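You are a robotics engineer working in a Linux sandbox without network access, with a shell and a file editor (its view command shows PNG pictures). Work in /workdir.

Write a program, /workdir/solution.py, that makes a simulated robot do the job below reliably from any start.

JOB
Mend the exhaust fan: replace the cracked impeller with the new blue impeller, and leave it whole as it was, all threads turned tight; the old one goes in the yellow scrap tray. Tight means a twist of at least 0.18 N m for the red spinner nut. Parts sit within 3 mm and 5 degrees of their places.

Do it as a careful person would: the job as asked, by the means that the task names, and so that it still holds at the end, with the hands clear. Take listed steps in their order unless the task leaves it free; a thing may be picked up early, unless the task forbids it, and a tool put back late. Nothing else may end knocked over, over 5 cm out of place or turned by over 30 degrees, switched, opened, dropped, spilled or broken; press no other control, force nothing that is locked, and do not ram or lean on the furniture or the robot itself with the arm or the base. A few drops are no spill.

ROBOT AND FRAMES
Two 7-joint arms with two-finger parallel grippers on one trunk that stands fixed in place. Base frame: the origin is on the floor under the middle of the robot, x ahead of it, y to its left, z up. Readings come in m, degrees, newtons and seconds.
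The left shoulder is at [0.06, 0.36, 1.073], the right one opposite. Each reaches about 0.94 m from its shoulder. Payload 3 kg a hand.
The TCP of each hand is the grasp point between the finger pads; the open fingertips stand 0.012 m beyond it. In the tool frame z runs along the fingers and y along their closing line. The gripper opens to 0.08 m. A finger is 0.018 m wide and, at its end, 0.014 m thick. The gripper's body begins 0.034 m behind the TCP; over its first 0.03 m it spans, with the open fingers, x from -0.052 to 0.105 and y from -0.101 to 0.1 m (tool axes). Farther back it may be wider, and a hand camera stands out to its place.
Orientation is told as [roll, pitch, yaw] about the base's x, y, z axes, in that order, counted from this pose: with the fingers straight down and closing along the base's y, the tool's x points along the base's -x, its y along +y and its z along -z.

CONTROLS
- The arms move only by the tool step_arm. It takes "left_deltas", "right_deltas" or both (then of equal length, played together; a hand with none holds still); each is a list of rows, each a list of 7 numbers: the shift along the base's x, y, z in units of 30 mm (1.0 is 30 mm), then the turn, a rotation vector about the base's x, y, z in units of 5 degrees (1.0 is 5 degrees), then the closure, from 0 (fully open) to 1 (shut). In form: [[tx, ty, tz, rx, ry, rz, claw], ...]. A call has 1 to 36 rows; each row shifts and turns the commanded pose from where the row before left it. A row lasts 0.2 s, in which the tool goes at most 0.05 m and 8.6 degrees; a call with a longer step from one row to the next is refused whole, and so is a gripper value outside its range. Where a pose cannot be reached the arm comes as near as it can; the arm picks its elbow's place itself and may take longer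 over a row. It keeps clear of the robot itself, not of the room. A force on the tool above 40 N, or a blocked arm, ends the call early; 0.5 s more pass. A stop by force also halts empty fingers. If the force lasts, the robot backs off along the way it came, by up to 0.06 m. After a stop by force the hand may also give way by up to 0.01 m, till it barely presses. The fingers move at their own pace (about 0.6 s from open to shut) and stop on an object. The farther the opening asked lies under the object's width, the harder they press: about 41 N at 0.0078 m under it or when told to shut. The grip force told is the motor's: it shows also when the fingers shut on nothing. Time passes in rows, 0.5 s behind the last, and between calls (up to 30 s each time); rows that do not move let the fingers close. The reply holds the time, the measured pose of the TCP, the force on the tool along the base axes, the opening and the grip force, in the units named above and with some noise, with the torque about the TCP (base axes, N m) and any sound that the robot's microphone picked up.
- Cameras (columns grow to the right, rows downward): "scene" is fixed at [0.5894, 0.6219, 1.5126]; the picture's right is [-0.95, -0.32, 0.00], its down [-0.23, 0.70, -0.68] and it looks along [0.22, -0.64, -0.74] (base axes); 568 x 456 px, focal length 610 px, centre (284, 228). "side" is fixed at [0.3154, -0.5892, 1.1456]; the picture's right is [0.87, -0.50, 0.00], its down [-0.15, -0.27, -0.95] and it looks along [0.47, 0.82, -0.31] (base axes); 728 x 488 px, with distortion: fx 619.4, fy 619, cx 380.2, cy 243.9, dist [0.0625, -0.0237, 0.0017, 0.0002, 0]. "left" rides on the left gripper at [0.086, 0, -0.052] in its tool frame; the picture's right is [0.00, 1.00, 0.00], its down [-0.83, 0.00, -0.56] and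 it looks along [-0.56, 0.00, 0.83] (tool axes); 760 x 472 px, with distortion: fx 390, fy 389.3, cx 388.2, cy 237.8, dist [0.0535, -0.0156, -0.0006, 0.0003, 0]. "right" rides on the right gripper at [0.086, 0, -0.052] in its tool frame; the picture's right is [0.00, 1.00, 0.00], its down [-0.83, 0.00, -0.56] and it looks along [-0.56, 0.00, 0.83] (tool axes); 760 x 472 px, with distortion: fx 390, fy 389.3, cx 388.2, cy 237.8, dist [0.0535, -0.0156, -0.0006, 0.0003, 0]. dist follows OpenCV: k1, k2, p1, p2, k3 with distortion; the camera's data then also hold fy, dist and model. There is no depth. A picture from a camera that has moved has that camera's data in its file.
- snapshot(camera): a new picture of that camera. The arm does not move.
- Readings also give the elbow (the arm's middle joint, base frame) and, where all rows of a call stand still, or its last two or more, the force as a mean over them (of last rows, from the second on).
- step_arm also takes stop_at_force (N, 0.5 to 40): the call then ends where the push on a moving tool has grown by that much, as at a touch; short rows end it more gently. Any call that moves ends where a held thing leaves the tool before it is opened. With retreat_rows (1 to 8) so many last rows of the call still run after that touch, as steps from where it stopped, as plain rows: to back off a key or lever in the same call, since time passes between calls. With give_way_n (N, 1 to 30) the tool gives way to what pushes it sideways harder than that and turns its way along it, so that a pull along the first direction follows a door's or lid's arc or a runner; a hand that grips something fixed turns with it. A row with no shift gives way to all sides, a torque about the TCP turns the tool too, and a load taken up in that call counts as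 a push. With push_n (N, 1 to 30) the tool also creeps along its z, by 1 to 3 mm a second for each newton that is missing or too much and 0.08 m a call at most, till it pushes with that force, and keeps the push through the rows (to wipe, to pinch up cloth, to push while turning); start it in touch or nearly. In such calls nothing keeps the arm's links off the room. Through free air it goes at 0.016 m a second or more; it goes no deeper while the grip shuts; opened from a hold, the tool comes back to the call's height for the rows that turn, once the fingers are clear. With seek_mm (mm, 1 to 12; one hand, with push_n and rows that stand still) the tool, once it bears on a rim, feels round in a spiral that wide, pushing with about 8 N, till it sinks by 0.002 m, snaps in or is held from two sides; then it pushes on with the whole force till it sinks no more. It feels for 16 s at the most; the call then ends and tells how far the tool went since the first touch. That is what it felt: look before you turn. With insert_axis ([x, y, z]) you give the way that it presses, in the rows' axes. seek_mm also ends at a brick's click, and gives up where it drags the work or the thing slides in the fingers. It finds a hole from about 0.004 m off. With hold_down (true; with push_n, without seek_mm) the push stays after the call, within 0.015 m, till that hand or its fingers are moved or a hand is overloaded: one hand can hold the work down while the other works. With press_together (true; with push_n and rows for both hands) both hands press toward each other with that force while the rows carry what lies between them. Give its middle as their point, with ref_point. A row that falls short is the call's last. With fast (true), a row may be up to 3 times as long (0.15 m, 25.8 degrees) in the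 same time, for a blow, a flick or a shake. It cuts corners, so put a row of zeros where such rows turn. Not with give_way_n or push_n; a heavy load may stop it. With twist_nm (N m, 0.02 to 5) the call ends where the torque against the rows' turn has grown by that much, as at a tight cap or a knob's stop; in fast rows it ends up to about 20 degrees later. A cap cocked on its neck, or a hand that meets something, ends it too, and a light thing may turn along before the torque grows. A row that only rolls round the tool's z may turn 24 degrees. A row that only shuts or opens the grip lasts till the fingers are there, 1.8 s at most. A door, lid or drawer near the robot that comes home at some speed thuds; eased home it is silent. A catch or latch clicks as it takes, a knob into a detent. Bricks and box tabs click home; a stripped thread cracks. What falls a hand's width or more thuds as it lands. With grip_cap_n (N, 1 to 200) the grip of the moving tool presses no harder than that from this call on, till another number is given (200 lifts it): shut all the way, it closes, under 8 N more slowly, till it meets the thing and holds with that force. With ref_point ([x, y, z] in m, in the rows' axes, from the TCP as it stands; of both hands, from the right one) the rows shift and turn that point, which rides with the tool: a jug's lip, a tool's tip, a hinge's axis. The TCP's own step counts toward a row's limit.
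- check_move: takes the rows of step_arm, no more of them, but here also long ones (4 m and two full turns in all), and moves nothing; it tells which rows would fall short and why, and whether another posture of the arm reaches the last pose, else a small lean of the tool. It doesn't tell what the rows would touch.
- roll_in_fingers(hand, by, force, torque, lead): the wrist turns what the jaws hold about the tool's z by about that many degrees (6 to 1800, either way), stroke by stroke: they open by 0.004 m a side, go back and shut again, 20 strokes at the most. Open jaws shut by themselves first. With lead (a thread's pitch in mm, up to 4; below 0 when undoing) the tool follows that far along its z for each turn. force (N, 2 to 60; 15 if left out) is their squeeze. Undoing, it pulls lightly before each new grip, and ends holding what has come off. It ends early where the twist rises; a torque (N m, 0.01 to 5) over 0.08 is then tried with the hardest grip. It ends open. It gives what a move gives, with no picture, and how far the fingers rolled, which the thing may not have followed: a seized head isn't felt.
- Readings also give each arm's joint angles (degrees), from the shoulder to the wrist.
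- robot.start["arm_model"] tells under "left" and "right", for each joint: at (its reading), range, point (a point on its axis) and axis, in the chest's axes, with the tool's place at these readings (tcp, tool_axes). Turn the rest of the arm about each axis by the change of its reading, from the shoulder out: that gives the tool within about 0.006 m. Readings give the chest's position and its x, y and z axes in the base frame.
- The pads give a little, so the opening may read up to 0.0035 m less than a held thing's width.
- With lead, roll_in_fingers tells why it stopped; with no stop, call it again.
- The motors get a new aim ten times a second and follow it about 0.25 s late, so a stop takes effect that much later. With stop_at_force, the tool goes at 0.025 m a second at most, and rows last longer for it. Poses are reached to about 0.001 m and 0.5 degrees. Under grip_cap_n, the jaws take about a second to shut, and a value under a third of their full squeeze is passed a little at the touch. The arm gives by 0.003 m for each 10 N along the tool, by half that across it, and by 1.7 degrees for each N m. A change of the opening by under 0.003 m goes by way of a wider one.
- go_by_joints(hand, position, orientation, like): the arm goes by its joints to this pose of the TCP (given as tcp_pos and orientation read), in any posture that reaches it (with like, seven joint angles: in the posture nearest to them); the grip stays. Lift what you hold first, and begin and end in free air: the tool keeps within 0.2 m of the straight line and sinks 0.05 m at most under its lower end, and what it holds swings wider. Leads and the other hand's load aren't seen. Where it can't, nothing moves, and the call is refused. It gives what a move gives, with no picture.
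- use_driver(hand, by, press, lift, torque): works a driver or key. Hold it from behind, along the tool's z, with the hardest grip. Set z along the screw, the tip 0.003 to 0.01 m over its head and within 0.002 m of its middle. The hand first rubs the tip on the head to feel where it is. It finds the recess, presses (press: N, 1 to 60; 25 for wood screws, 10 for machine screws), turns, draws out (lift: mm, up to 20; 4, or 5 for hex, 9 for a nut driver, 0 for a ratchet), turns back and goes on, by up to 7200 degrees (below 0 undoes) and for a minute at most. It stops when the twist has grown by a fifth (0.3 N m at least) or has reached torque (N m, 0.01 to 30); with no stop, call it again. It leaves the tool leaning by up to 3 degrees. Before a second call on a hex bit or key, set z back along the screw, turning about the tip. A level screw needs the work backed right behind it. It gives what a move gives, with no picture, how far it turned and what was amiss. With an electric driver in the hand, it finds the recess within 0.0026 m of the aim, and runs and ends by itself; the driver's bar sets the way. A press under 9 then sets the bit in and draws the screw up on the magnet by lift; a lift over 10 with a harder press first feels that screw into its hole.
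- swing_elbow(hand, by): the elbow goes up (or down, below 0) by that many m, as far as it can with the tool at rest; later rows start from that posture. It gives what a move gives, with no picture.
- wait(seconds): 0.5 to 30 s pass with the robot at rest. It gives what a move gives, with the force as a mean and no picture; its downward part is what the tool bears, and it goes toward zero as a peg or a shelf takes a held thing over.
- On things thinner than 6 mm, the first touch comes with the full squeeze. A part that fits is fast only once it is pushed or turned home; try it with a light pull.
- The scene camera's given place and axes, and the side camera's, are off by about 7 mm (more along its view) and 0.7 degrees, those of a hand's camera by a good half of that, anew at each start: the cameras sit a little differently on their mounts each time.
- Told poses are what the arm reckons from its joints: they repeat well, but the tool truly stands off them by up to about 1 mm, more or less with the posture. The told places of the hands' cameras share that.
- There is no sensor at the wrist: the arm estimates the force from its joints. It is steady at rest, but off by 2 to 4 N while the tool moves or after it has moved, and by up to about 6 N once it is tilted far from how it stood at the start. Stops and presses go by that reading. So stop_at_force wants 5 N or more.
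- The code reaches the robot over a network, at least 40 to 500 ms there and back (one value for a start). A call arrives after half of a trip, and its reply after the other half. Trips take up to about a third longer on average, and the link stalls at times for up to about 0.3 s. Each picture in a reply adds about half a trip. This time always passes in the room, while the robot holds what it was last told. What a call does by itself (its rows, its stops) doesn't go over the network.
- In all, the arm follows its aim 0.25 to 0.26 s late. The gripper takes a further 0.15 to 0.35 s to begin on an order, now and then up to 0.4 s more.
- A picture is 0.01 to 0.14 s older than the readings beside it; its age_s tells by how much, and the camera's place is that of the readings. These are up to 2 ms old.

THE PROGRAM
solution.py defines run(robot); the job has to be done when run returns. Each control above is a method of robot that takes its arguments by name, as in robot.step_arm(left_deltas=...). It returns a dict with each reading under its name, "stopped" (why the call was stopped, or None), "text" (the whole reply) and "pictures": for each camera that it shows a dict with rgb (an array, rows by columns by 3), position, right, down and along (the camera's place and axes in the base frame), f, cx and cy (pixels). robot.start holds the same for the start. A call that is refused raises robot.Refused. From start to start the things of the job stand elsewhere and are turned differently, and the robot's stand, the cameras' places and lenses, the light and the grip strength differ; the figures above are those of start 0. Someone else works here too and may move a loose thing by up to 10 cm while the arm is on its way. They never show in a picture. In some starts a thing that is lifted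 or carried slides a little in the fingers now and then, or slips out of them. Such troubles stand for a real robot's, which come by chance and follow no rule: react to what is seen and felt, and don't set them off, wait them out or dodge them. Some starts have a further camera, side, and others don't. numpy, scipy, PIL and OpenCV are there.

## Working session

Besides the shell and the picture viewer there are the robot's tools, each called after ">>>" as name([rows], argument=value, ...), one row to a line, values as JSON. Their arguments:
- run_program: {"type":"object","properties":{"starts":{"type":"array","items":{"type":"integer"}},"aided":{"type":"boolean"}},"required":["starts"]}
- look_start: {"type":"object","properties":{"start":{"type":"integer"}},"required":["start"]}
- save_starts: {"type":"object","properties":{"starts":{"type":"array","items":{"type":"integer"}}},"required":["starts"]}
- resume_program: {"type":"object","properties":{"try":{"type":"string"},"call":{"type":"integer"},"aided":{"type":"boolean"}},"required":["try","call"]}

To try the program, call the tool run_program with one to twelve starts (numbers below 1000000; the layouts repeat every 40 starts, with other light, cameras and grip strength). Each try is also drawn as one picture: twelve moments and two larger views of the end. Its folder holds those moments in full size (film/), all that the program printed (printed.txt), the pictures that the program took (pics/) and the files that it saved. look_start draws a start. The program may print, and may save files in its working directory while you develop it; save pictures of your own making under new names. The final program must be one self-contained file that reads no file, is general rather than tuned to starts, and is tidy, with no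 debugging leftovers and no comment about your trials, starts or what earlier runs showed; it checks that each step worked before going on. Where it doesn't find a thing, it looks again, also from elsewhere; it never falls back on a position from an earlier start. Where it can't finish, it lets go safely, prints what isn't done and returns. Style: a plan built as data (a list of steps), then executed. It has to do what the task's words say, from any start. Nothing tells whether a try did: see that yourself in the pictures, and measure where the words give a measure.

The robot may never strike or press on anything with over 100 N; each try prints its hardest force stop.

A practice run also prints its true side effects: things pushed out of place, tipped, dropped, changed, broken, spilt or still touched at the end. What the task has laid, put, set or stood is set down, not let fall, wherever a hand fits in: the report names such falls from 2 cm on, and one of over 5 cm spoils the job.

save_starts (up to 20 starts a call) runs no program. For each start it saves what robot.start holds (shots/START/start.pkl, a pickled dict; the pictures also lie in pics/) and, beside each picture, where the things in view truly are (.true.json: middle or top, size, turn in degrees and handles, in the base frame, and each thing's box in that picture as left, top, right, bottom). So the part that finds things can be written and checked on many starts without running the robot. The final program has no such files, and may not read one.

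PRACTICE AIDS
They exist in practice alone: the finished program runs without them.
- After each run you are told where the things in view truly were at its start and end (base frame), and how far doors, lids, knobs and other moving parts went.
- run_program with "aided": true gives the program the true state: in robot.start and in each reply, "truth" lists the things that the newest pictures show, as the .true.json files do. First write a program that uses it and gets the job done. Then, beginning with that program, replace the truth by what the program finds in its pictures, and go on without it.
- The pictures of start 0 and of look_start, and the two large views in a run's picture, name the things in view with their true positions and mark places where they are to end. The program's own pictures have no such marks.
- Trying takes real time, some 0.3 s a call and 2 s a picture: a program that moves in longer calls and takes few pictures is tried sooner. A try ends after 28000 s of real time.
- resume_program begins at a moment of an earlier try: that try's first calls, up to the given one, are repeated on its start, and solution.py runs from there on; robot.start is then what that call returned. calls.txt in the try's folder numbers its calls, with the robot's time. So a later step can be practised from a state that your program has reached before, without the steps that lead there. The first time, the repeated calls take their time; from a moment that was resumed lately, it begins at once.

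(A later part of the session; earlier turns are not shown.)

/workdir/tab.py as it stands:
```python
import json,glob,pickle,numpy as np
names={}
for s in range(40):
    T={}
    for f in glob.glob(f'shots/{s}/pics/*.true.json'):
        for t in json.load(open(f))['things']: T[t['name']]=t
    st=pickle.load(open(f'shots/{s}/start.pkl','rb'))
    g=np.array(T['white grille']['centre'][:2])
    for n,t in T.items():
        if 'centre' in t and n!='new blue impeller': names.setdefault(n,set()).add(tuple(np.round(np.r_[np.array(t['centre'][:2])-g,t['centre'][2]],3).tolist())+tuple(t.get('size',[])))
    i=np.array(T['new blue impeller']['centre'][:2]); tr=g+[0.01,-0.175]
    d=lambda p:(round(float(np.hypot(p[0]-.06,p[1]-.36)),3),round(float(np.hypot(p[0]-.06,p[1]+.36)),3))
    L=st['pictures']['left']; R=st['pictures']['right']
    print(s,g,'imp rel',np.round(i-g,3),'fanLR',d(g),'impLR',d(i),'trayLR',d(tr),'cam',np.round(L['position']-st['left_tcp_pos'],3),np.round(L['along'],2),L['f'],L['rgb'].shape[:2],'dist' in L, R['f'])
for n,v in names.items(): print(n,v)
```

```bash
cd /workdir && ls && ls dev src && wc -l src/*.py && cat src/50_arm.py
```

```text
dev
m_left_a.png
m_scene_a.png
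m_side.png
mont.py
pics
runs
shots
solution.py
src
start0
tab.py
z1.png
dev:
aid.py
base.py
bench_all.sh
build.sh
cam.py
data.py
drop.py
e1.py
e2.py
e3.py
e4.py
e5.py
e6.py
final.py
m.py
plan.py
replay.py
src_v25
t_bench.py
t_bench2.py
t_lean.py
t_plan2.py
t_plan3.py

src:
10_head.py
20_view.py
30_grille.py
40_things.py
50_arm.py
60_job.py
70_steps.py
90_run.py
   50 src/10_head.py
   72 src/20_view.py
  112 src/30_grille.py
  193 src/40_things.py
  181 src/50_arm.py
  273 src/60_job.py
  380 src/70_steps.py
   40 src/90_run.py
 1301 total

# ---------------------------------------------------------------------------- the arms

FINGERS_DOWN = np.diag([-1.0, 1.0, -1.0])
OPENING, TIP, FINGER_HALF = 0.08, 0.012, 0.009
WRIST_BACK, WRIST_OFFSET, WRIST_RADIUS = 0.207, 0.088, 0.07
EASY_STRETCH, FULL_STRETCH = 0.703, 0.714
HAND_POINTS = np.array(
    [*product(np.linspace(-0.025, 0.025, 5), np.linspace(-0.101, 0.101, 17), np.linspace(-0.095, -0.034, 4)),
     *product((-0.052, -0.039), np.linspace(-0.025, 0.025, 5), (-0.095, -0.065, -0.034)),
     *product(np.linspace(0.05, 0.11, 5), np.linspace(-0.025, 0.025, 5), (-0.095, -0.049)),
     *(0.06 * level(angle) - 0.12 * UP for angle in range(0, 360, 20))])


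def tool_axes(heading, lean):
    """Fingers down, turned by `heading` and tipped forward by `lean` about their closing line."""
    return turn_z(heading) @ Rotation.from_euler("y", -lean, degrees=True).as_matrix() @ FINGERS_DOWN


def tip_depth(lean):
    """How far the lowest corner of a finger is under the TCP."""
    return TIP * np.cos(np.radians(lean)) + FINGER_HALF * abs(np.sin(np.radians(lean)))


class Arm:
    """One arm, moved by TCP position, heading and lean."""

    def __init__(self, job, name):
        self.job, self.name = job, name
        self.side = 1 if name == "left" else -1
        self.shoulder = np.array([0.06, 0.36 * self.side, 1.073])
        self.rest = self.shoulder + [0.39, 0, 0]
        self.mount = np.zeros(6)
        self.closure = 0.0
        self.held = None        # the part in the fingers
        self.over_foot = 0.0    # how high the TCP is over that part's foot

    def read(self, what):
        return np.array(self.job.reading[f"{self.name}_{what}"], float)

    @property
    def pos(self):
        return self.read("tcp_pos")

    @property
    def axes(self):
        return Rotation.from_euler("xyz", self.read("orientation"), degrees=True).as_matrix() @ FINGERS_DOWN

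    @property
    def heading(self):
        middle = -75 * self.side
        return middle + wrap(np.degrees(np.arctan2(-self.axes[0, 1], self.axes[1, 1])) - middle)

    @property
    def lean(self):
        return float(np.degrees(np.arcsin(self.axes[:, 2] @ level(self.heading))))

    def outward(self, point):
        return float(np.degrees(np.arctan2(point[1] - self.shoulder[1], point[0] - self.shoulder[0])))

    def wrist(self, point, heading=0.0, lean=0.0):
        """Where the middle of the wrist is with the TCP at a point."""
        along = tool_axes(heading, lean)[:, 2]
        span = point - WRIST_BACK * along - self.shoulder
        sideways = span - along * (span @ along)
        return self.shoulder + span - WRIST_OFFSET * sideways / np.linalg.norm(sideways)

    def stretch(self, point, heading=0.0, lean=0.0):
        return float(np.linalg.norm(self.wrist(point, heading, lean) - self.shoulder))

    def reaches_all_along(self, stops, lean):
        """Whether the arm follows the straight way through (x, y, z, heading) stops at one lean."""
        return all(self.stretch(stop[:3], stop[3], lean) < FULL_STRETCH
                   for stop in np.linspace(stops[:-1], stops[1:], 9).reshape(-1, 4))

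    def drawn_in(self, point):
        """The place nearest to a point, and level with it, that the arm reaches with its fingers down."""
        while self.stretch(point) > EASY_STRETCH:
            point = point - 0.005 * level(self.outward(point))
        return point

    # Rows for step_arm.

    def row(self, shift=np.zeros(3), turn=np.zeros(3)):
        return [*map(float, shift / 0.03), *map(float, turn / 5), self.closure]

    def pause(self, rows):
        return [self.row()] * rows

    def line(self, offset, step=0.002):
        count = max(1, int(np.ceil(np.linalg.norm(offset) / step)))
        return [self.row(offset / count)] * count

    def spin(self, angle, step=23.5):
        count = max(1, int(np.ceil(abs(angle) / step)))
        return [self.row(turn=angle / count * UP)] * count

    def jaws(self, gap):
        self.closure = float(np.clip(1 - gap / OPENING, 0, 1))
        return self.pause(1)

    def path(self, stops, step):
        """Straight lines from the present pose through (position, heading, lean) stops."""
        rows, axes = [], self.axes
        last = np.r_[self.pos, self.heading, self.lean]
        for goal in (np.r_[stop] for stop in stops):
            count = int(np.ceil(max(np.linalg.norm((goal - last)[:3]) / step, np.hypot(*(goal - last)[3:]) / 7, 1e-6)))
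            for between in np.linspace(last, goal, count + 1)[1:]:
                turn = Rotation.from_matrix(tool_axes(*between[3:]) @ axes.T).as_rotvec(degrees=True)
                turn *= 8.5 / max(8.5, np.linalg.norm(turn))
                rows.append(self.row((goal - last)[:3] / count, turn))
                axes = Rotation.from_rotvec(turn, degrees=True).as_matrix() @ axes
            last = goal
        return rows

    # Moves.

    def play(self, rows, **guards):
        """Plays rows; tells why they were stopped, or None."""
        for first in range(0, len(rows), 36):
            self.job.reading = self.job.robot.step_arm(**{f"{self.name}_deltas": rows[first:first + 36]}, **guards)
            stopped = self.job.reading["stopped"]
            if self.held and (self.read("finger_gap") < 0.6 * self.held.width or "left the tool" in (stopped or "")):
                lost, self.held = self.held, None
                self.job.places[lost] = at_height(self.pos, self.job.places[lost][2])
                raise Trouble(f"the {lost.name} slipped out of the fingers")
            if stopped:
                return stopped
        return None

    def go(self, pos, heading=None, lean=None, via=(), step=0.04, within=0.004):
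        """Moves through free air and makes sure that the hand got there."""
        goal = (pos, self.heading if heading is None else heading, self.lean if lean is None else lean)
        for stops in ([*via, goal], [goal], [goal]):
            if self.play(self.path(stops, step) + self.pause(1)):
                raise Trouble(f"the {self.name} arm was stopped: {self.job.reading['stopped']}")
            if np.linalg.norm(self.pos - pos) <= within:
                return
        if np.linalg.norm(self.pos - pos) > 0.005:
            raise Trouble(f"the {self.name} arm does not get to {np.round(pos, 3)}")

    def travel(self, pos, heading, lean, height, **how):
        """Up to `height`, across, and down to the goal; an empty hand stands upright for a wide turn."""
        start, end = at_height(self.pos, max(height, self.pos[2])), at_height(pos, max(height, pos[2]))
        upright = []
        if not self.held and abs(heading - self.heading) > 45:
            upright = [(self.drawn_in(start), self.heading, 0), (self.drawn_in(end), heading, 0)]
        self.go(pos, heading, lean, [(start, self.heading, self.lean), *upright, (end, heading, lean)], **how)

    def lower_to(self, z, force=7, step=0.002):
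        """Sinks gently to a height; tells whether something was met on the way."""
        return bool(self.play(self.line((z - self.pos[2]) * UP, step), stop_at_force=force))

    def pull_up(self, by, force, step=0.002):
        """Lifts the gripped part out of where it sits."""
        if self.play(self.line(by * UP, step), stop_at_force=force):
            stuck, self.held = self.held, None
            raise Trouble(f"the {stuck.name} does not come free")

    def open_to(self, gap):
        self.held = None
        self.play(self.jaws(gap))

    def check_grip(self, part):
        gap = float(self.read("finger_gap"))
        if not part.width - 0.004 < gap < part.width + 0.002:
            raise Trouble(f"the fingers did not close on the {part.name} (gap {gap:.3f} m)")

    def clasp(self, part):
        """Shuts the fingers on a part, and eases the arm over to where a fixed part has drawn it."""
        before, line = self.pos, self.axes[:, 1]
        self.play(self.jaws(0) + self.pause(1))
        self.check_grip(part)
        drawn = line @ (self.pos - before)
        if abs(drawn) > 0.0008:
            self.play(self.line(drawn * line))
        self.held = part

    def look(self):
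        return View(self.job.snapshot(self.name), self.mount)
```

```bash
cd /workdir && cat src/60_job.py src/70_steps.py src/90_run.py
```

```text
# ---------------------------------------------------------------------------- finding and carrying

# `grip` is how high over a part's foot the fingertips stand when they take it.
Part = namedtuple("Part", "name width grip")
GRILLE = Part("grille", KNOB_WIDTH, GRILLE_DEPTH + 0.001)
NUT = Part("spinner nut", NUT_WIDTH, 0.0015)
OLD_IMPELLER = Part("cracked impeller", HUB_WIDTH, 0.02)
NEW_IMPELLER = Part("new impeller", HUB_WIDTH, 0.02)
TRAY = Part("scrap tray", 2 * TRAY_HALF, 0.0)
COLOURS = {OLD_IMPELLER: is_brown, NEW_IMPELLER: is_blue}
Block = namedtuple("Block", "low high")
Carry = namedtuple("Carry", "arm lean headings over_foot")
HOVER, ASLANT = 0.07, 8


class Workplace:
    """What is known of the fan and the things around it, and how they are found and carried."""

    def __init__(self, robot):
        self.robot, self.reading = robot, robot.start
        self.left, self.right = self.arms = Arm(self, "left"), Arm(self, "right")
        self.face = None        # pose of the grille's face on the fan
        self.axis = {}          # the fan's axis as each arm reckons it
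        self.blocks = {}        # what a hand has to keep clear of
        self.bumps = []         # arm, place and heading of each reach that met something
        self.places = {}        # where each thing's foot was last seen, set down or lost
        self.refuges = {}       # where each thing can be set down in need

    def snapshot(self, camera):
        return self.robot.snapshot(camera=camera)["pictures"][camera]

    def height(self, level_of_fan):
        return self.face.pos[2] + level_of_fan

    def on_axis(self, arm, z):
        return at_height(self.axis[arm], z)

    def nearer_arm(self, point):
        return min(self.arms, key=lambda arm: arm.stretch(point))

    def retire(self, arm):
        if np.linalg.norm(arm.pos - arm.rest) > 0.02:
            arm.travel(arm.rest, 0, 0, self.height(0.13) if self.face else arm.pos[2])

    def approach(self, arm, pos, heading, lean, **how):
        """Clears the other arm away and brings this one to a pose from above."""
        self.retire(self.right if arm is self.left else self.left)
        near = apart(arm.pos, pos) < 0.02 and abs(arm.heading - heading) < 10
        arm.travel(pos, heading, lean, pos[2] if near or not self.face else self.height(0.13), **how)

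    def look_from(self, arm, pos, heading):
        """A picture with the TCP at a place, or as near it as the arm gets."""
        self.approach(arm, arm.drawn_in(pos), heading, 0)
        return arm.look()

    def on_shaft(self, point):
        return apart(point, self.face.pos) < 0.008

    def supports(self, point):
        """The heights on which a thing can stand at a place."""
        if self.on_shaft(point):
            return [self.height(level_of_fan) for level_of_fan in (HUB_TOP - HUB_HEIGHT, HUB_TOP, SHAFT_TOP)]
        if apart(point, self.face.pos) < DUCT_RADIUS:
            return []
        if np.abs((point - self.face.pos) @ self.face.axes)[:2].max() < GRILLE_HALF:
            return [self.height(FLANGE)]
        in_tray = TRAY in self.places and apart(point, self.places[TRAY]) < TRAY_HALF
        return [self.height(TABLE) + TRAY_FLOOR * in_tray]

    def see(self, part, view, near, half):
        """The pose of a thing's foot, if a picture shows it within `half` of a place."""
        if part is TRAY:
            rim = find_tray(view, at_height(near, self.height(TABLE) + TRAY_HEIGHT), half)
            return rim and Pose(rim.pos - (TRAY_HEIGHT - TRAY_FLOOR) * UP, rim.axes)
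        if part is GRILLE:
            face = (measure_grille(view, near + GRILLE_DEPTH * UP, half, 0.012)
                    or measure_grille(view, at_height(near, self.height(0.02)), half, 0.09))
            return face and Pose(face.pos - GRILLE_DEPTH * UP, face.axes)
        if part is NUT:
            point, over_foot, doubt = find_nut(view, near, half), NUT_MIDDLE, 0.018
        else:
            heights = self.height(TABLE) + HUB_HEIGHT + np.arange(0, 0.085, 0.007)
            point = find_hub(view, near, half, heights, COLOURS[part])
            over_foot, doubt = HUB_HEIGHT, 0.007
        if point is None:
            return None
        standing = [z + over_foot for z in self.supports(point) if abs(z + over_foot - point[2]) < doubt]
        top = min(standing, key=lambda z: abs(z - point[2]), default=point[2])
        return Pose(view.along_ray(point, top) - over_foot * UP, np.eye(3))

    def search(self, part, places, arm=None):
        """Looks around each place in turn, then at each from other sides: the pose of the thing's foot, or None."""
        for swing in (0, 55, -55):
            for near in places:
                looker = arm or self.nearer_arm(near)
                heading = looker.outward(near) + swing
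                over = at_height(near, max(self.height(0.14), near[2] + 0.17))
                found = self.see(part, self.look_from(looker, over - 0.04 * level(heading), heading), near, 0.16)
                if found:
                    self.places[part] = found.pos
                    dev("found", part.name, found.pos, yaw_of(found), tilt_of(found), truth_of(part))
                    return found
        return None

    def search_aslant(self, part, place):
        """Looks from four sides for an impeller that may lie aslant at a place: its foot's pose, or None."""
        near = at_height(place, self.height(-0.03))
        arm = self.nearer_arm(near)
        headings = arm.outward(near) + arm.side * np.array([80, 0, -80, -160])
        views = [self.look_from(arm, at_height(near, self.height(0.13)) + 0.015 * level(h), h) for h in headings]
        top = find_leaning_hub(views, near, COLOURS[part])
        dev("aslant", top and tilt_of(top), truth_of(part))
        return top and Pose(top.pos - HUB_HEIGHT * top.axes[:, 2], top.axes)

    def find_again(self, part, arm=None):
        """Looks for a thing where it last was: the pose of its foot, or None."""
        if part not in self.places:
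            return None
        places = [known[part] for known in (self.places, self.refuges) if part in known]
        found = self.search(part, places, arm)
        if part not in COLOURS or (found and np.isclose(found.pos[2], self.supports(found.pos)).any()):
            return found
        return self.search_aslant(part, places[0]) or (found and self.search_aslant(part, found.pos))

    def locate(self, part, first_side=1, arm=None):
        """Finds a thing where it last was, or else around the fan."""
        around = [at_height(self.face.pos + [x, y * first_side, 0], self.height(TABLE))
                  for x, y in ((0.02, 0.16), (0.02, -0.16), (-0.06, 0))]
        found = self.find_again(part, arm) or self.search(part, around, arm)
        if not found:
            raise Trouble(f"the {part.name} is not in sight")
        return found

    def clearance(self, arm, pos, heading, lean):
        points = np.vstack([pos + HAND_POINTS @ tool_axes(heading, lean).T, arm.wrist(pos, heading, lean)])
        radii = np.r_[np.zeros(len(HAND_POINTS)), WRIST_RADIUS]
        gaps = [np.linalg.norm(np.clip(points, low, high) - points, axis=1) for low, high in self.blocks.values()]
        return np.min(np.array(gaps + [points[:, 2] - self.height(TABLE)]) - radii)

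    def rate_headings(self, arm, pos, lean, headings=None):
        """The headings with which an arm can work at a point, each after its cost, the handiest first."""
        outward, options = arm.outward(pos), []
        bumped = [heading for other, place, heading in self.bumps if other is arm and apart(place, pos) < 0.02]
        for heading in headings or outward + arm.side * np.arange(-190, 101, 10 if abs(lean) < 30 else 2.5):
            stretch = arm.stretch(pos, heading, lean)
            gap = self.clearance(arm, pos, heading, lean) if stretch < FULL_STRETCH else 0
            if gap > 0.005:
                cost = abs(heading - outward) / 15 + 400 * max(0, 0.025 - gap) + 1000 * max(0, stretch - EASY_STRETCH)
                options.append((cost + 20 * sum(abs(heading - other) < 35 for other in bumped), float(heading)))
        return sorted(options)

    def plan_carry(self, part, feet, arms=None, headings=None, leans=range(-36, 37, 4)):
        """An arm, one lean and a heading for each place of the part's foot that keep the hand clear, or None."""
        least, best = np.inf, None
        higher_grips = (0, 0.002, 0.004) if part in COLOURS else (0,)
        for lean, higher, arm in product(sorted(leans, key=abs), higher_grips, arms or self.arms):
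            base_cost, over_foot = abs(lean) + 2000 * higher, part.grip + higher + tip_depth(lean)
            if base_cost >= least:
                continue
            grips = [foot + over_foot * UP for foot in feet]
            rated = [self.rate_headings(arm, grip, lean, choice)[:10]
                     for grip, choice in zip(grips, headings or [None] * len(feet))]
            for costs, chosen in (zip(*options) for options in product(*rated)):
                cost = base_cost + sum(costs) + np.ptp(chosen) / 100
                if cost < least and arm.reaches_all_along(np.c_[grips, chosen], lean):
                    least, best = cost, Carry(arm, lean, chosen, over_foot)
        return best

    def reach_around(self, part, carry, foot, look_again=True):
        """Brings the open fingers down around a part, after a last look from just above it."""
        dev("carry", part.name, carry.arm.name, carry.lean, np.round(carry.headings), carry.over_foot)
        arm, heading = carry.arm, carry.headings[0]
        arm.open_to(part.width + 0.024)
        self.approach(arm, foot + (carry.over_foot + HOVER) * UP, heading, carry.lean)
        if look_again:
            found = self.see(part, arm.look(), foot, 0.03)
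            dev("again", found and found.pos, truth_of(part))
            if not found or apart(found.pos, foot) > 0.012:
                raise Trouble(f"the {part.name} is no longer where it was seen")
            foot = found.pos
            if part is GRILLE:
                heading += wrap(yaw_of(found) - heading, 90)
            arm.go(at_height(foot, arm.pos[2]), heading, carry.lean)
        grip = foot + carry.over_foot * UP
        touched = arm.lower_to(grip[2] + 0.022, 15, 0.005)
        if not touched:
            arm.go(grip + 0.022 * UP, heading, carry.lean, within=0.0008)
            touched = arm.lower_to(grip[2] - 0.008 * (part is GRILLE))
        if touched and arm.pos[2] > grip[2] + 0.005:
            self.bumps.append((arm, grip, heading))
            raise Trouble(f"the hand met something on its way to the {part.name}")
        arm.go(at_height(grip, arm.pos[2] + 0.0012 * touched), heading, carry.lean, within=0.0008)
        self.places[part] = foot
        arm.over_foot = carry.over_foot

    def take_aslant(self, part, found, goal):
        """Takes an impeller that lies aslant and turns it upright: how it goes on to the goal, or None."""
        axis, options = found.axes[:, 2], []
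        for arm, way, lean in product(self.arms, (1, -1), range(-40, 41, 8)):
            over_foot, first_lean = part.grip + 0.002 + tip_depth(lean), lean + way * tilt_of(found)
            grip = found.pos + over_foot * axis
            swing = wrap(np.degrees(np.arctan2(-way * axis[1], -way * axis[0])) - arm.outward(grip))
            taking = self.rate_headings(arm, grip, first_lean, [arm.outward(grip) + swing])
            setting = self.rate_headings(arm, goal + over_foot * UP, lean)
            if taking and setting and swing * arm.side < 100:
                costs, headings = zip(taking[0], setting[0])
                cost = sum(costs) + np.hypot(lean, first_lean)
                options.append((cost, Carry(arm, lean, headings, over_foot), first_lean))
        if not options:
            return None
        _, carry, first_lean = min(options, key=lambda option: option[0])
        self.reach_around(part, carry._replace(lean=first_lean), found.pos + carry.over_foot * (axis - UP), False)
        carry.arm.clasp(part)
        carry.arm.pull_up(0.055, 20, 0.005)
        carry.arm.go(carry.arm.drawn_in(carry.arm.pos), lean=carry.lean)
        return carry

    def take(self, part, found, goal):
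        """Takes a loose round part in a way that gets it to the goal: that way, or None."""
        if tilt_of(found) > ASLANT:
            return self.take_aslant(part, found, goal)
        carry = self.plan_carry(part, [found.pos, goal], leans=range(-52, 53, 4))
        if carry:
            self.reach_around(part, carry, found.pos)
            carry.arm.clasp(part)
        return carry

    def set_down(self, arm, foot, heading, height, early=0.015):
        """Carries the held part to a place, lowers it till it stands, lets go and rises."""
        part, grip = arm.held, foot + arm.over_foot * UP
        arm.travel(grip + (early + 0.007) * UP, heading, arm.lean, height, step=0.03)
        if not arm.lower_to(grip[2] - 0.012):
            raise Trouble(f"nothing bears the {part.name} there")
        dev("set down", part.name, arm.pos - grip)
        if arm.pos[2] > grip[2] + early:
            raise Trouble(f"something is in the way under the {part.name}")
        self.places[part] = foot
        arm.open_to(part.width + 0.016)
        arm.go(arm.pos + HOVER * UP)

    def carry_height(self, arm, *feet):
        """A TCP height at which the held part passes over the fan and the places of its foot."""
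        tops = [self.height(FLANGE) + (NUT_HEIGHT if "nut" in self.blocks else 0), self.height(SHAFT_TOP)]
        if arm.held is GRILLE:
            tops.append(self.refuges[GRILLE][2] + 0.028)
        return max(tops + [foot[2] for foot in feet]) + 0.018 + arm.over_foot

    def move(self, part, found, goals):
        """Takes a round part and sets it down at the first of the places that the same grip gets to."""
        for goal in goals:
            self.refuges[part] = goal
            carry = self.take(part, found, goal)
            if carry:
                self.set_down(carry.arm, goal, carry.headings[1], self.carry_height(carry.arm, found.pos, goal))
                return
        raise Trouble(f"no hand gets at the {part.name}")

    def let_go(self):
        """Sets down whatever is held and lifts the hands off the work."""
        for arm in self.arms:
            with suppress(Trouble, self.robot.Refused):
                if arm.held:
                    refuge = self.refuges[arm.held]
                    self.set_down(arm, refuge, arm.heading, self.carry_height(arm, refuge), early=0.035)
            with suppress(Trouble, self.robot.Refused):
                if arm.held:
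                    arm.lower_to(self.height(TABLE))
            with suppress(Trouble, self.robot.Refused):
                if self.face and arm.pos[2] < self.height(0.13):
                    arm.open_to(max(0.04, float(arm.read("finger_gap")) + 0.014))
                    arm.go(at_height(arm.pos, min(arm.pos[2] + HOVER, self.height(0.14))))
< truncated lines 273-383 >
... return None

    def take_grille(self, foot, yaw, look_again=True):
        carry = self.plan_grille_carry(foot, yaw)
        if not carry:
            raise Trouble("no hand gets at the grille")
        self.reach_around(GRILLE, carry, foot, look_again)
        self.left.clasp(GRILLE)

    def held_grille(self):
        arm = self.left
        expected = Pose(arm.pos - (arm.over_foot - GRILLE_DEPTH) * UP, turn_z(arm.heading))
        return measure_held_grille(arm.look(), expected)

    def park_grille(self):
        arm, parking = self.left, self.refuges[GRILLE]
        arm.pull_up(0.016, 30)
        self.set_down(arm, parking, 0, self.carry_height(arm))
        found = self.see(GRILLE, arm.look(), parking, 0.02)
        if not found or tilt_of(found) > 3:
            raise Trouble("the grille does not lie on the bench")
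        self.places[GRILLE] = self.refuges[GRILLE] = found.pos

    def take_grille_off(self):
        if self.seat:
            found = self.locate(GRILLE, arm=self.left)
            self.take_grille(found.pos, yaw_of(found))
        else:
            self.take_grille(self.on_axis(self.left, self.height(-GRILLE_DEPTH)), yaw_of(self.face), False)
            self.seat = self.held_grille() or Pose(self.on_axis(self.left, self.height(0)), self.face.axes)
            dev("seat", self.seat.pos - FAN, yaw_of(self.seat), tilt_of(self.seat))
        self.park_grille()

    def grille_is_home(self, found):
        face = found.pos + GRILLE_DEPTH * UP
        return (np.abs(face - self.axis[self.left]).max() < 0.0025 and tilt_of(found) < 1.5
                and abs(wrap(yaw_of(found) - yaw_of(self.face), 90)) < 2)

    def put_grille_on(self):
        arm = self.left
        found = self.locate(GRILLE, arm=arm)
        self.take_grille(found.pos, yaw_of(found))
        if tilt_of(found) > 2.5:
            self.park_grille()
            self.take_grille(self.places[GRILLE], 0)
        over = self.seat.pos + (arm.over_foot - GRILLE_DEPTH + 0.03) * UP
        near_fan = apart(found.pos, over) < 0.02
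        arm.travel(over, yaw_of(self.seat), arm.lean, over[2] if near_fan else self.carry_height(arm), step=0.03)
        held = self.held_grille()
        if not held or tilt_of(held) > 2.5:
            raise Trouble("the grille hangs askew in the fingers")
        home = arm.pos + self.seat.pos - held.pos
        dev("held", held.pos - arm.pos, yaw_of(held), tilt_of(held))
        arm.go(home + 0.016 * UP, arm.heading + wrap(yaw_of(self.seat) - yaw_of(held), 90), within=0.0006)
        self.places[GRILLE] = self.face.pos - GRILLE_DEPTH * UP
        arm.lower_to(home[2] - 0.006, 15)
        dev("pressed", arm.pos - home, extra(self.reading))
        if "snap" not in self.reading["text"]:
            arm.play(arm.pause(3), push_n=20, seek_mm=4, insert_axis=[0, 0, -1])
            dev("seek", arm.pos - home, extra(self.reading))
        arm.open_to(KNOB_WIDTH + 0.016)
        arm.go(arm.pos + HOVER * UP)
        found = self.locate(GRILLE, arm=arm)
        if not self.grille_is_home(found):
            raise Trouble("the grille does not sit on the fan")

    # The spinner nut.

    def stroke_range(self):
        """The headings between which the wrist turns the nut; undoing goes from the first to the second."""
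        middle = self.nut_arm.outward(self.face.pos) - 20 * self.nut_arm.side
        return middle - STROKE / 2, middle + STROKE / 2

    def nut_grip(self):
        """The TCP's place for turning the seated nut."""
        return self.on_axis(self.nut_arm, self.height(HUB_TOP) + OVER_HUB + TIP)

    def feel_nut(self, centre):
        """Grips the nut along two lines at right angles: its middle, with the fingers ajar around it."""
        arm, start = self.nut_arm, self.nut_arm.heading
        for heading in (start, start - 90):
            arm.go(centre, heading, 0, within=0.0008)
            arm.clasp(NUT)
            line = level(heading + 90)
            centre = centre + line * (line @ (arm.pos - centre))
            arm.open_to(NUT_AJAR)
        return centre

    def nut_lifts(self, rows):
        """Plays rows that end with the nut gripped, pulls lightly and tells whether it comes along."""
        arm, before = self.nut_arm, self.nut_arm.pos[2]
        if arm.play(rows + arm.line(0.0046 * UP, 0.005) + arm.pause(1)):
            raise Trouble(f"the wrist was stopped at the nut: {self.reading['stopped']}")
        arm.check_grip(NUT)
        dev2("pull", arm.pos[2] - before, arm.read("wrist_force"), arm.read("finger_force"))
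        return arm.pos[2] - before > 0.0027

    def unscrew_nut(self):
        arm = self.nut_arm
        carry = Carry(arm, 0, [arm.outward(self.face.pos) + 45], OVER_HUB + TIP)
        self.reach_around(NUT, carry, self.on_axis(arm, self.height(HUB_TOP)), False)
        self.axis[arm] = at_height(self.feel_nut(self.nut_grip()), self.height(0))
        dev("axis", self.axis[arm] - FAN)
        arm.go(self.nut_grip(), self.stroke_range()[0], 0, within=0.0008)
        rows = []
        for strokes in range(1, 21):
            if self.nut_lifts(rows + arm.jaws(0) + arm.spin(STROKE)):
                self.thread = max(self.thread, strokes * STROKE)
                arm.held, arm.over_foot = NUT, NUT.grip + TIP
                dev("strokes", strokes)
                return
            follow = STROKE / 360 * NUT_PITCH * (strokes > 2)
            rows = arm.line((follow - 0.0046) * UP, 0.005) + arm.jaws(NUT_AJAR) + arm.spin(-STROKE)
        raise Trouble("the nut does not come off")

    def park_nut(self):
        """Sees to it that the nut stands on the corner of the housing's flange nearest its arm."""
        arm = self.nut_arm
        corners = placed(self.face, np.array([[x, y, FLANGE] for x in (-FLANGE_CORNER, FLANGE_CORNER)
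                                              for y in (-FLANGE_CORNER, FLANGE_CORNER)]))
        corner = self.refuges[NUT] = min(corners, key=lambda c: apart(c, arm.shoulder))
        self.blocks.pop("nut", None)
        for _ in range(3):
            if arm.held:
                self.set_down(arm, corner, arm.heading, self.carry_height(arm) - 0.004)
            found = self.locate(NUT, arm=arm)
            foot = found.pos
            if np.linalg.norm(foot - corner) < 0.008:
                self.blocks["nut"] = Block(at_height(foot - NUT_WIDTH / 2, 0),
                                           foot + [NUT_WIDTH / 2, NUT_WIDTH / 2, NUT_HEIGHT])
                return
            if self.on_shaft(foot):
                self.unscrew_nut()
            else:
                self.move(NUT, found, [corner])
        raise Trouble("the nut does not stand on the flange")

    def start_nut(self):
        """Centres the nut in the fingers, feels it onto the shaft and turns it into the thread."""
        arm = self.nut_arm
        heading = arm.outward(self.face.pos) + 55
        self.park_nut()
        self.reach_around(NUT, Carry(arm, 0, [heading - 90], NUT.grip + TIP), self.places[NUT])
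        arm.clasp(NUT)
        arm.open_to(NUT_AJAR)
        arm.go(arm.pos, heading, 0, within=0.0008)
        arm.clasp(NUT)
        del self.blocks["nut"]
        on_tip = self.on_axis(arm, self.height(SHAFT_TOP) + arm.over_foot)
        arm.travel(on_tip + 0.012 * UP, heading, 0, on_tip[2] + 0.014, step=0.03, within=0.0006)
        arm.play(arm.pause(3), push_n=8, seek_mm=4)
        dev("seek", arm.pos - on_tip, extra(self.reading))
        if apart(arm.pos, on_tip) > 0.0025:
            raise Trouble("the nut did not find the shaft")
        self.places[NUT] = self.on_axis(arm, self.height(SHAFT_TOP))
        arm.play(arm.spin(-FIRST_STROKE, 8), push_n=5, twist_nm=0.25)
        dev("first", arm.pos - on_tip, self.reading["stopped"])
        arm.open_to(NUT_AJAR)
        arm.go(self.nut_grip() + 0.001 * UP, within=0.0008)

    def turn_nut(self, angle, step, twist):
        """One tightening stroke: how far the wrist went, and whether the twist rose by `twist`."""
        arm = self.nut_arm
        start = min(self.stroke_range()[1], arm.heading + angle + 6)
        arm.play(arm.jaws(NUT_AJAR) + arm.spin(start - arm.heading) + arm.spin(-6, 3) + arm.jaws(0))
        arm.check_grip(NUT)
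        start = arm.heading
        stopped = arm.play(arm.spin(-angle, step), twist_nm=twist)
        dev2("turn", start - arm.heading, arm.pos - self.nut_grip(), arm.read("wrist_force"), (stopped or "")[30:60], extra(self.reading)[1:])
        if stopped and "torque" not in stopped:
            raise Trouble(f"the wrist was stopped at the nut: {stopped}")
        return start - arm.heading, bool(stopped)

    def screw_nut_on(self):
        arm = self.nut_arm
        self.start_nut()
        turned, rises = FIRST_STROKE, 0
        while rises < 3:
            if turned > self.thread + 5 * STROKE:
                raise Trouble("the nut does not get tight")
            if rises:
                angle, rose = self.turn_nut(42, 6, CHECK_NM)
            else:
                angle, rose = self.turn_nut(STROKE - 6, 23.5, CHECK_NM + 0.02)
            turned, rises = turned + angle, rises + 1 if rose else 0
        dev("turned", turned, self.thread)
        if turned < self.thread - 2 * STROKE:
            raise Trouble("the nut binds before it is down")
        arm.open_to(NUT_AJAR)
        arm.go(arm.pos + HOVER * UP)
        print(f"The nut held against a twist of {CHECK_NM:.2f} N m.")

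    # The impellers.

    def impeller_seat(self, arm=None):
        return at_height(self.axis[arm] if arm else self.face.pos, self.height(HUB_TOP) - HUB_HEIGHT)

    def take_old_impeller(self, loose, tray):
        """Draws the cracked impeller off the shaft, or takes it where it has fallen: how it goes on, or None."""
        if loose and np.linalg.norm(loose.pos - self.impeller_seat()) > 0.008:
            return self.take(OLD_IMPELLER, loose, tray)
        carry = self.plan_carry(OLD_IMPELLER, [self.impeller_seat(), tray])
        if carry:
            self.reach_around(OLD_IMPELLER, carry, self.impeller_seat(carry.arm), False)
            carry.arm.clasp(OLD_IMPELLER)
            carry.arm.pull_up(0.044, 20, 0.005)
        return carry

    def scrap_old_impeller(self):
        found = self.locate(TRAY, first_side=-1)
        tray = self.refuges[OLD_IMPELLER] = found.pos
        loose = self.find_again(OLD_IMPELLER)
        if loose and lies_in(found, loose.pos):
            return
        carry = self.take_old_impeller(loose, tray)
        if not carry:
            raise Trouble("no hand gets the cracked impeller to the tray")
        arm, heading = carry.arm, carry.headings[1]
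        height = self.carry_height(arm, self.places[OLD_IMPELLER])
        arm.travel(at_height(tray, height), heading, carry.lean, height, step=0.03)
        found = self.see(TRAY, arm.look(), tray, 0.11)
        dev("tray again", found and found.pos, truth_of(TRAY))
        if not found or apart(found.pos, tray) > 0.012:
            tray = self.refuges[OLD_IMPELLER] = self.locate(TRAY, first_side=-1, arm=arm).pos
            _, heading = min(self.rate_headings(arm, tray + arm.over_foot * UP, carry.lean), default=(0, heading))
            arm.go(arm.pos, lean=carry.lean)
        self.set_down(arm, tray, heading, height)
        found = self.see(TRAY, arm.look(), tray, 0.11) or self.locate(TRAY, first_side=-1)
        dev("tray after", found and found.pos, truth_of(TRAY))
        if not lies_in(found, tray):
            raise Trouble("the cracked impeller is not in the tray")

    def fit_new_impeller(self):
        found = self.locate(NEW_IMPELLER)
        foot, seat, table = found.pos, self.impeller_seat(), self.height(TABLE)
        if np.linalg.norm(foot - seat) < 0.005:
            return
        carry = np.isclose(foot[2], table) and self.plan_carry(NEW_IMPELLER, [foot, seat])
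        if not carry:
            free_side = np.sign(seat[1] - self.places[TRAY][1])
            handier = [at_height(seat + [x, 0.15 * free_side, 0], table) for x in (-0.03, 0.02, 0.07)]
            self.move(NEW_IMPELLER, found, handier)
            foot = self.locate(NEW_IMPELLER).pos
            carry = self.plan_carry(NEW_IMPELLER, [foot, seat])
            if not carry:
                raise Trouble("no hand gets the new impeller to the shaft")
        arm, self.refuges[NEW_IMPELLER] = carry.arm, foot
        self.reach_around(NEW_IMPELLER, carry, foot)
        arm.clasp(NEW_IMPELLER)
        home = self.impeller_seat(arm) + arm.over_foot * UP
        over = at_height(home, self.height(SHAFT_TOP) + 0.014 + arm.over_foot)
        for spiral in (5, 9):
            arm.travel(over, carry.headings[1], carry.lean, self.carry_height(arm), step=0.03, within=0.0008)
            arm.play(arm.pause(3), push_n=8, seek_mm=spiral, insert_axis=[0, 0, -1])
            dev("seek", arm.pos - home, extra(self.reading))
            if arm.pos[2] < home[2] + 0.016:
                break
        else:
            raise Trouble("the new impeller does not go down the shaft")
        self.places[NEW_IMPELLER] = seat
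        arm.open_to(HUB_WIDTH + 0.016)
        arm.go(arm.pos + HOVER * UP)
        found = self.see(NEW_IMPELLER, arm.look(), seat, 0.01)
        dev("fitted", found and found.pos, truth_of(NEW_IMPELLER))
        if found and abs(found.pos[2] - seat[2]) > 0.003:
            raise Trouble("the new impeller is not down on its seat")

    def clear_hands(self):
        for arm in self.arms:
            self.retire(arm)


Step = namedtuple("Step", "name action tries")
PLAN = [
    Step("find the fan", Job.find_fan, 2),
    Step("line the hand cameras up on the grille", Job.calibrate_cameras, 3),
    Step("find a free place for the grille", Job.find_parking, 2),
    Step("take the grille off", Job.take_grille_off, 5),
    Step("unscrew the spinner nut", Job.unscrew_nut, 3),
    Step("set the nut aside", Job.park_nut, 5),
    Step("put the cracked impeller in the scrap tray", Job.scrap_old_impeller, 5),
    Step("fit the new impeller", Job.fit_new_impeller, 5),
    Step("screw the nut on and tighten it", Job.screw_nut_on, 5),
    Step("put the grille on", Job.put_grille_on, 5),
    Step("clear the hands", Job.clear_hands, 2),
]


def carry_out(job, step):
    """Tries a step till it has worked; tells whether it did."""
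    for _ in range(step.tries):
        dev("==", step.name, job.reading["t"])
        try:
            step.action(job)
            return True
        except (Trouble, job.robot.Refused) as trouble:
            print(f"Could not {step.name}: {trouble}.")
            dev("!!", trouble, job.left.pos, job.right.pos, extra(job.reading)); debug_pictures(job)
            job.let_go()
    return False


def run(robot):
    job = Job(robot)
    for index, step in enumerate(PLAN):
        if not carry_out(job, step):
            with suppress(Trouble, robot.Refused):
                job.clear_hands()
            print("Not done:", "; ".join(left.name for left in PLAN[index:]))
            return
    print("The fan is mended.")
```

```bash
cd /workdir && cat dev/plan.py dev/t_plan3.py dev/final.py dev/build.sh
```

```text
import glob,sys
exec(''.join(open(f).read() for f in sorted(glob.glob('/workdir/src/[1-7]*.py'))))
def dev(*a): pass
class R:
    start={}
def mk(fx,fy):
    j=Job(R); j.face=Pose(np.array([fx,fy,0.8325]),np.eye(3))
    half=GRILLE_HALF
    j.blocks['fan']=Block(at_height(j.face.pos-half,0),j.face.pos+[half,half,FLANGE])
    c=j.face.pos+[-0.061,0.2695,0.049]
    j.blocks['bench']=Block(at_height(c,0),c+[1,1,0])
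    arm=j.nearer_arm(j.face.pos)
    corners = placed(j.face, np.array([[x, y, FLANGE] for x in (-FLANGE_CORNER, FLANGE_CORNER) for y in (-FLANGE_CORNER, FLANGE_CORNER)]))
    corner=min(corners, key=lambda c: apart(c, arm.shoulder))
    j.blocks["nut"] = Block(at_height(corner - NUT_WIDTH / 2, 0), corner + [NUT_WIDTH / 2, NUT_WIDTH / 2, NUT_HEIGHT])
    j.axis={a:j.face.pos for a in j.arms}
    return j
exec(open('/workdir/dev/plan.py').read())
import subprocess,re,time
L=[]
for l in subprocess.run('python tab.py',shell=True,capture_output=True,text=True).stdout.splitlines()[:40]:
    m=re.match(r'(\d+) \[(.*?)\] imp rel \[(.*?)\]',l); L.append((int(m[1]),np.array(m[2].split(),float),np.array(m[3].split(),float)))
def f(c): return c and f'{c.arm.name[0]} {c.lean} {np.round(c.headings)} {c.over_foot:.3f}'
def gaps(j,c,feet): return [round(1000*j.clearance(c.arm,ft+c.over_foot*UP,h,c.lean)) for ft,h in zip(feet,c.headings)]
for n,fan,rel in L:
    if len(sys.argv)>1 and str(n) not in sys.argv: continue
    j=mk(*fan); foot=np.r_[fan+rel,0.74]; seat=j.impeller_seat(); t=time.time()
    c=j.plan_carry(NEW_IMPELLER,[foot,seat]); out=[f(c),c and gaps(j,c,[foot,seat])]
    if not c:
        for x in (-0.03,0.02,0.07):
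            g=at_height(seat+[x,0.15,0],0.74); c=j.plan_carry(NEW_IMPELLER,[foot,g],leans=range(-52,53,4))
            out+= [x,f(c),c and gaps(j,c,[foot,g]),f(j.plan_carry(NEW_IMPELLER,[g,seat]))]
    tr=np.r_[fan+[0.01,-0.175],0.744]; c=j.plan_carry(OLD_IMPELLER,[seat,tr])
    print(n,*out,'| old',f(c),gaps(j,c,[seat,tr]),f'{time.time()-t:.1f}s')
import glob,re,ast
s=''.join(open(f).read() for f in sorted(glob.glob('/workdir/src/*.py')))
s=''.join(l for l in s.splitlines(True) if not re.match(r'\s*dev2?\(',l))
assert 'dev(' not in s and 'debug' not in s and 'truth' not in s and 'FAN' not in s
ast.parse(s); open('/workdir/solution.py','w').write(s)
print(len(s.splitlines()),'lines; longest',max(map(len,s.splitlines())))
names=re.findall(r'^(?:def|class) (\w+)|^    def (\w+)',s,re.M)
names=[a or b for a,b in names]+re.findall(r'\b([A-Z][A-Z_]{2,})\b',s)
print('used once:',sorted({n for n in names if len(re.findall(r'\b'+n+r'\b',s))<2}))
cd /workdir; cat src/*.py dev/aid.py > solution.py; python -c "import ast;ast.parse(open('solution.py').read())"
```

```bash
cd /workdir && sed -n 1,115p src/70_steps.py; cat src/10_head.py
```

```text
# ---------------------------------------------------------------------------- the job

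WORK_MIDDLE = np.array([0.70, 0.0, 0.83])
STROKE, FIRST_STROKE = 235, 150
NUT_AJAR = NUT_WIDTH + 0.012
OVER_HUB = 0.003
CHECK_NM = TIGHT_NM + 0.03


def lies_in(tray, foot):
    return np.abs((foot - tray.pos) @ tray.axes).max() < 0.024


class Job(Workplace):
    """The steps of the job.  Each checks its result, and can begin anew after a trouble."""

    def __init__(self, robot):
        super().__init__(robot)
        self.seat = None        # the grille's face on the fan as the hand that holds it sees it
        self.nut_arm = None
        self.thread = 0.0       # how far the nut had to be turned to come off

    # Looking around.

    def overviews(self):
        pictures = self.robot.start["pictures"]
        for camera in sorted(pictures, key=lambda name: name not in ("left", "right")):
            yield View(pictures[camera])
        for arm in self.arms:
            for y in (0.15, -0.05):
                yield self.look_from(arm, np.array([0.55, y * arm.side, 1.12]), 0)
        self.clear_hands()
        yield View(self.snapshot("scene"))

    def find_fan(self):
        best, self.face = (0.3, None), None
        for view in self.overviews():
            best = max(best, spot_grille(view, WORK_MIDDLE, 0.3, 0.03, 0.002), key=lambda match: match[0])
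            if best[0] > 0.5:
                break
        self.face = best[1]
        if not self.face:
            raise Trouble("the grille is not in sight")

    def sight_grille(self, arm):
        """Three views of the grille from different sides, each with the pose that it shows."""
        sightings = []
        for swing in (-65, 0, 65):
            heading = arm.outward(self.face.pos) + swing * arm.side
            view = self.look_from(arm, self.face.pos + 0.125 * UP - 0.04 * level(heading), heading)
            pose = measure_grille(view, self.face.pos, 0.05, 0.035)
            if not pose:
                raise Trouble("the grille does not show where it was spotted")
            sightings.append((view, pose))
        return sightings

    def calibrate_cameras(self):
        """Fits each hand camera's mount to the grille, whose height the nearer arm feels."""
        self.nut_arm = self.nearer_arm(self.face.pos)
        sightings = {}
        for arm in sorted(self.arms, key=lambda arm: arm is self.nut_arm):
            arm.mount = np.zeros(6)
            sightings[arm] = self.sight_grille(arm)
            _, self.face = calibrate(sightings[arm])
        arm = self.nut_arm
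        self.approach(arm, self.face.pos + (TIP + 0.03) * UP, yaw_of(self.face), 0)
        if not arm.lower_to(self.face.pos[2] + TIP - 0.03):
            raise Trouble("the fingertips do not meet the grille")
        felt = arm.pos[2] - TIP
        arm.go(arm.pos + 0.04 * UP)
        for arm, views in sightings.items():
            arm.mount, self.face = calibrate(views, felt)
            self.axis[arm] = self.face.pos
            dev("calib", arm.name, self.face.pos - FAN, yaw_of(self.face))
        half = GRILLE_HALF * np.abs(self.face.axes[0]).sum()
        self.blocks["fan"] = Block(at_height(self.face.pos - half, 0), self.face.pos + [half, half, FLANGE])
        self.places[GRILLE] = self.face.pos - GRILLE_DEPTH * UP

    def find_parking(self):
        """Finds a bare patch of the bench, left of the fan, that takes the grille."""
        arm = self.left
        for height, aside in ((0.29, 0.53), (0.34, 0.58), (0.25, 0.46)):
            views = [self.look_from(arm, self.face.pos + [x, aside + y, height], 0)
                     for x, y in ((-0.12, -0.11), (-0.04, 0), (-0.11, 0.11))]
            bench = find_bench(views, self.face.pos + [0.05, aside, 0.03], 0.1)
            if not bench:
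                continue
            places, room, corner = bench
            margin = room - GRILLE_HALF
            worth = np.minimum(margin, 0.028) - 0.1 * np.linalg.norm(places - arm.shoulder, axis=-1)
            best = np.unravel_index(np.where(margin > 0.012, worth, -1).argmax(), worth.shape)
            self.blocks["bench"] = Block(at_height(corner, 0), corner + [1, 1, 0])
            self.refuges[GRILLE] = places[best]
            dev("parking", places[best] - FAN, margin[best], "bench", corner - FAN)
            if margin[best] > 0.012 and self.plan_grille_carry(places[best], 0):
                return
        raise Trouble("no free place for the grille is in sight")

    # The grille.

    def plan_grille_carry(self, foot, yaw):
        """A grip on the grille's knob that serves both on the fan and on the bench, or None."""
        feet = [foot, self.face.pos - GRILLE_DEPTH * UP, self.refuges[GRILLE]]
        for turns in ((0,), (-90, 90)):
            headings = [[wrap(yaw, 90) + turn for turn in turns], [yaw_of(self.face)], [0.0]]
            carry = self.plan_carry(GRILLE, feet, [self.left], headings, range(0, 33, 4))
            if carry:
                return carry
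        return None

    def take_grille(self, foot, yaw, look_again=True):
        carry = self.plan_grille_carry(foot, yaw)
        if not carry:
            raise Trouble("no hand gets at the grille")
"""Mends the exhaust fan: grille off, spinner nut off, old impeller into the scrap tray,
new impeller onto the shaft, nut tight, grille on.  Lengths are in m, angles in degrees."""
from collections import namedtuple
from contextlib import suppress
from functools import lru_cache
from itertools import product

import cv2
import numpy as np
from scipy.ndimage import map_coordinates
from scipy.optimize import least_squares
from scipy.spatial.transform import Rotation

UP = np.array([0.0, 0.0, 1.0])

GRILLE_HALF, GRILLE_DEPTH, KNOB_WIDTH = 0.075, 0.0325, 0.042
GRILLE_BARS = ((0.030, 0.034), (0.041, 0.045), (0.052, 0.056), (0.062, GRILLE_HALF))
NUT_WIDTH, NUT_HEIGHT, NUT_MIDDLE, NUT_PITCH = 0.026, 0.019, 0.0068, 0.001
HUB_WIDTH, HUB_HEIGHT, BORE_RADIUS = 0.0315, 0.032, 0.0033
TRAY_HALF, TRAY_HEIGHT, TRAY_FLOOR = 0.065, 0.025, 0.004
FLANGE_CORNER, DUCT_RADIUS = 0.052, 0.051
TIGHT_NM = 0.18

# Levels of the fan, counted from the face of its grille.
SHAFT_TOP, FLANGE, HUB_TOP, TABLE = -0.0185, -0.0255, -0.0265, -0.0925


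class Trouble(Exception):
    """A step did not work out; it may be tried again."""


def turn_z(angle):
    return Rotation.from_euler("z", angle, degrees=True).as_matrix()


def wrap(angle, period=360.0):
    return (angle + period / 2) % period - period / 2


def level(heading):
    return turn_z(heading)[:, 0]


def at_height(point, z):
    return np.array([point[0], point[1], z])


def apart(a, b):
    return float(np.hypot(a[0] - b[0], a[1] - b[1]))
```

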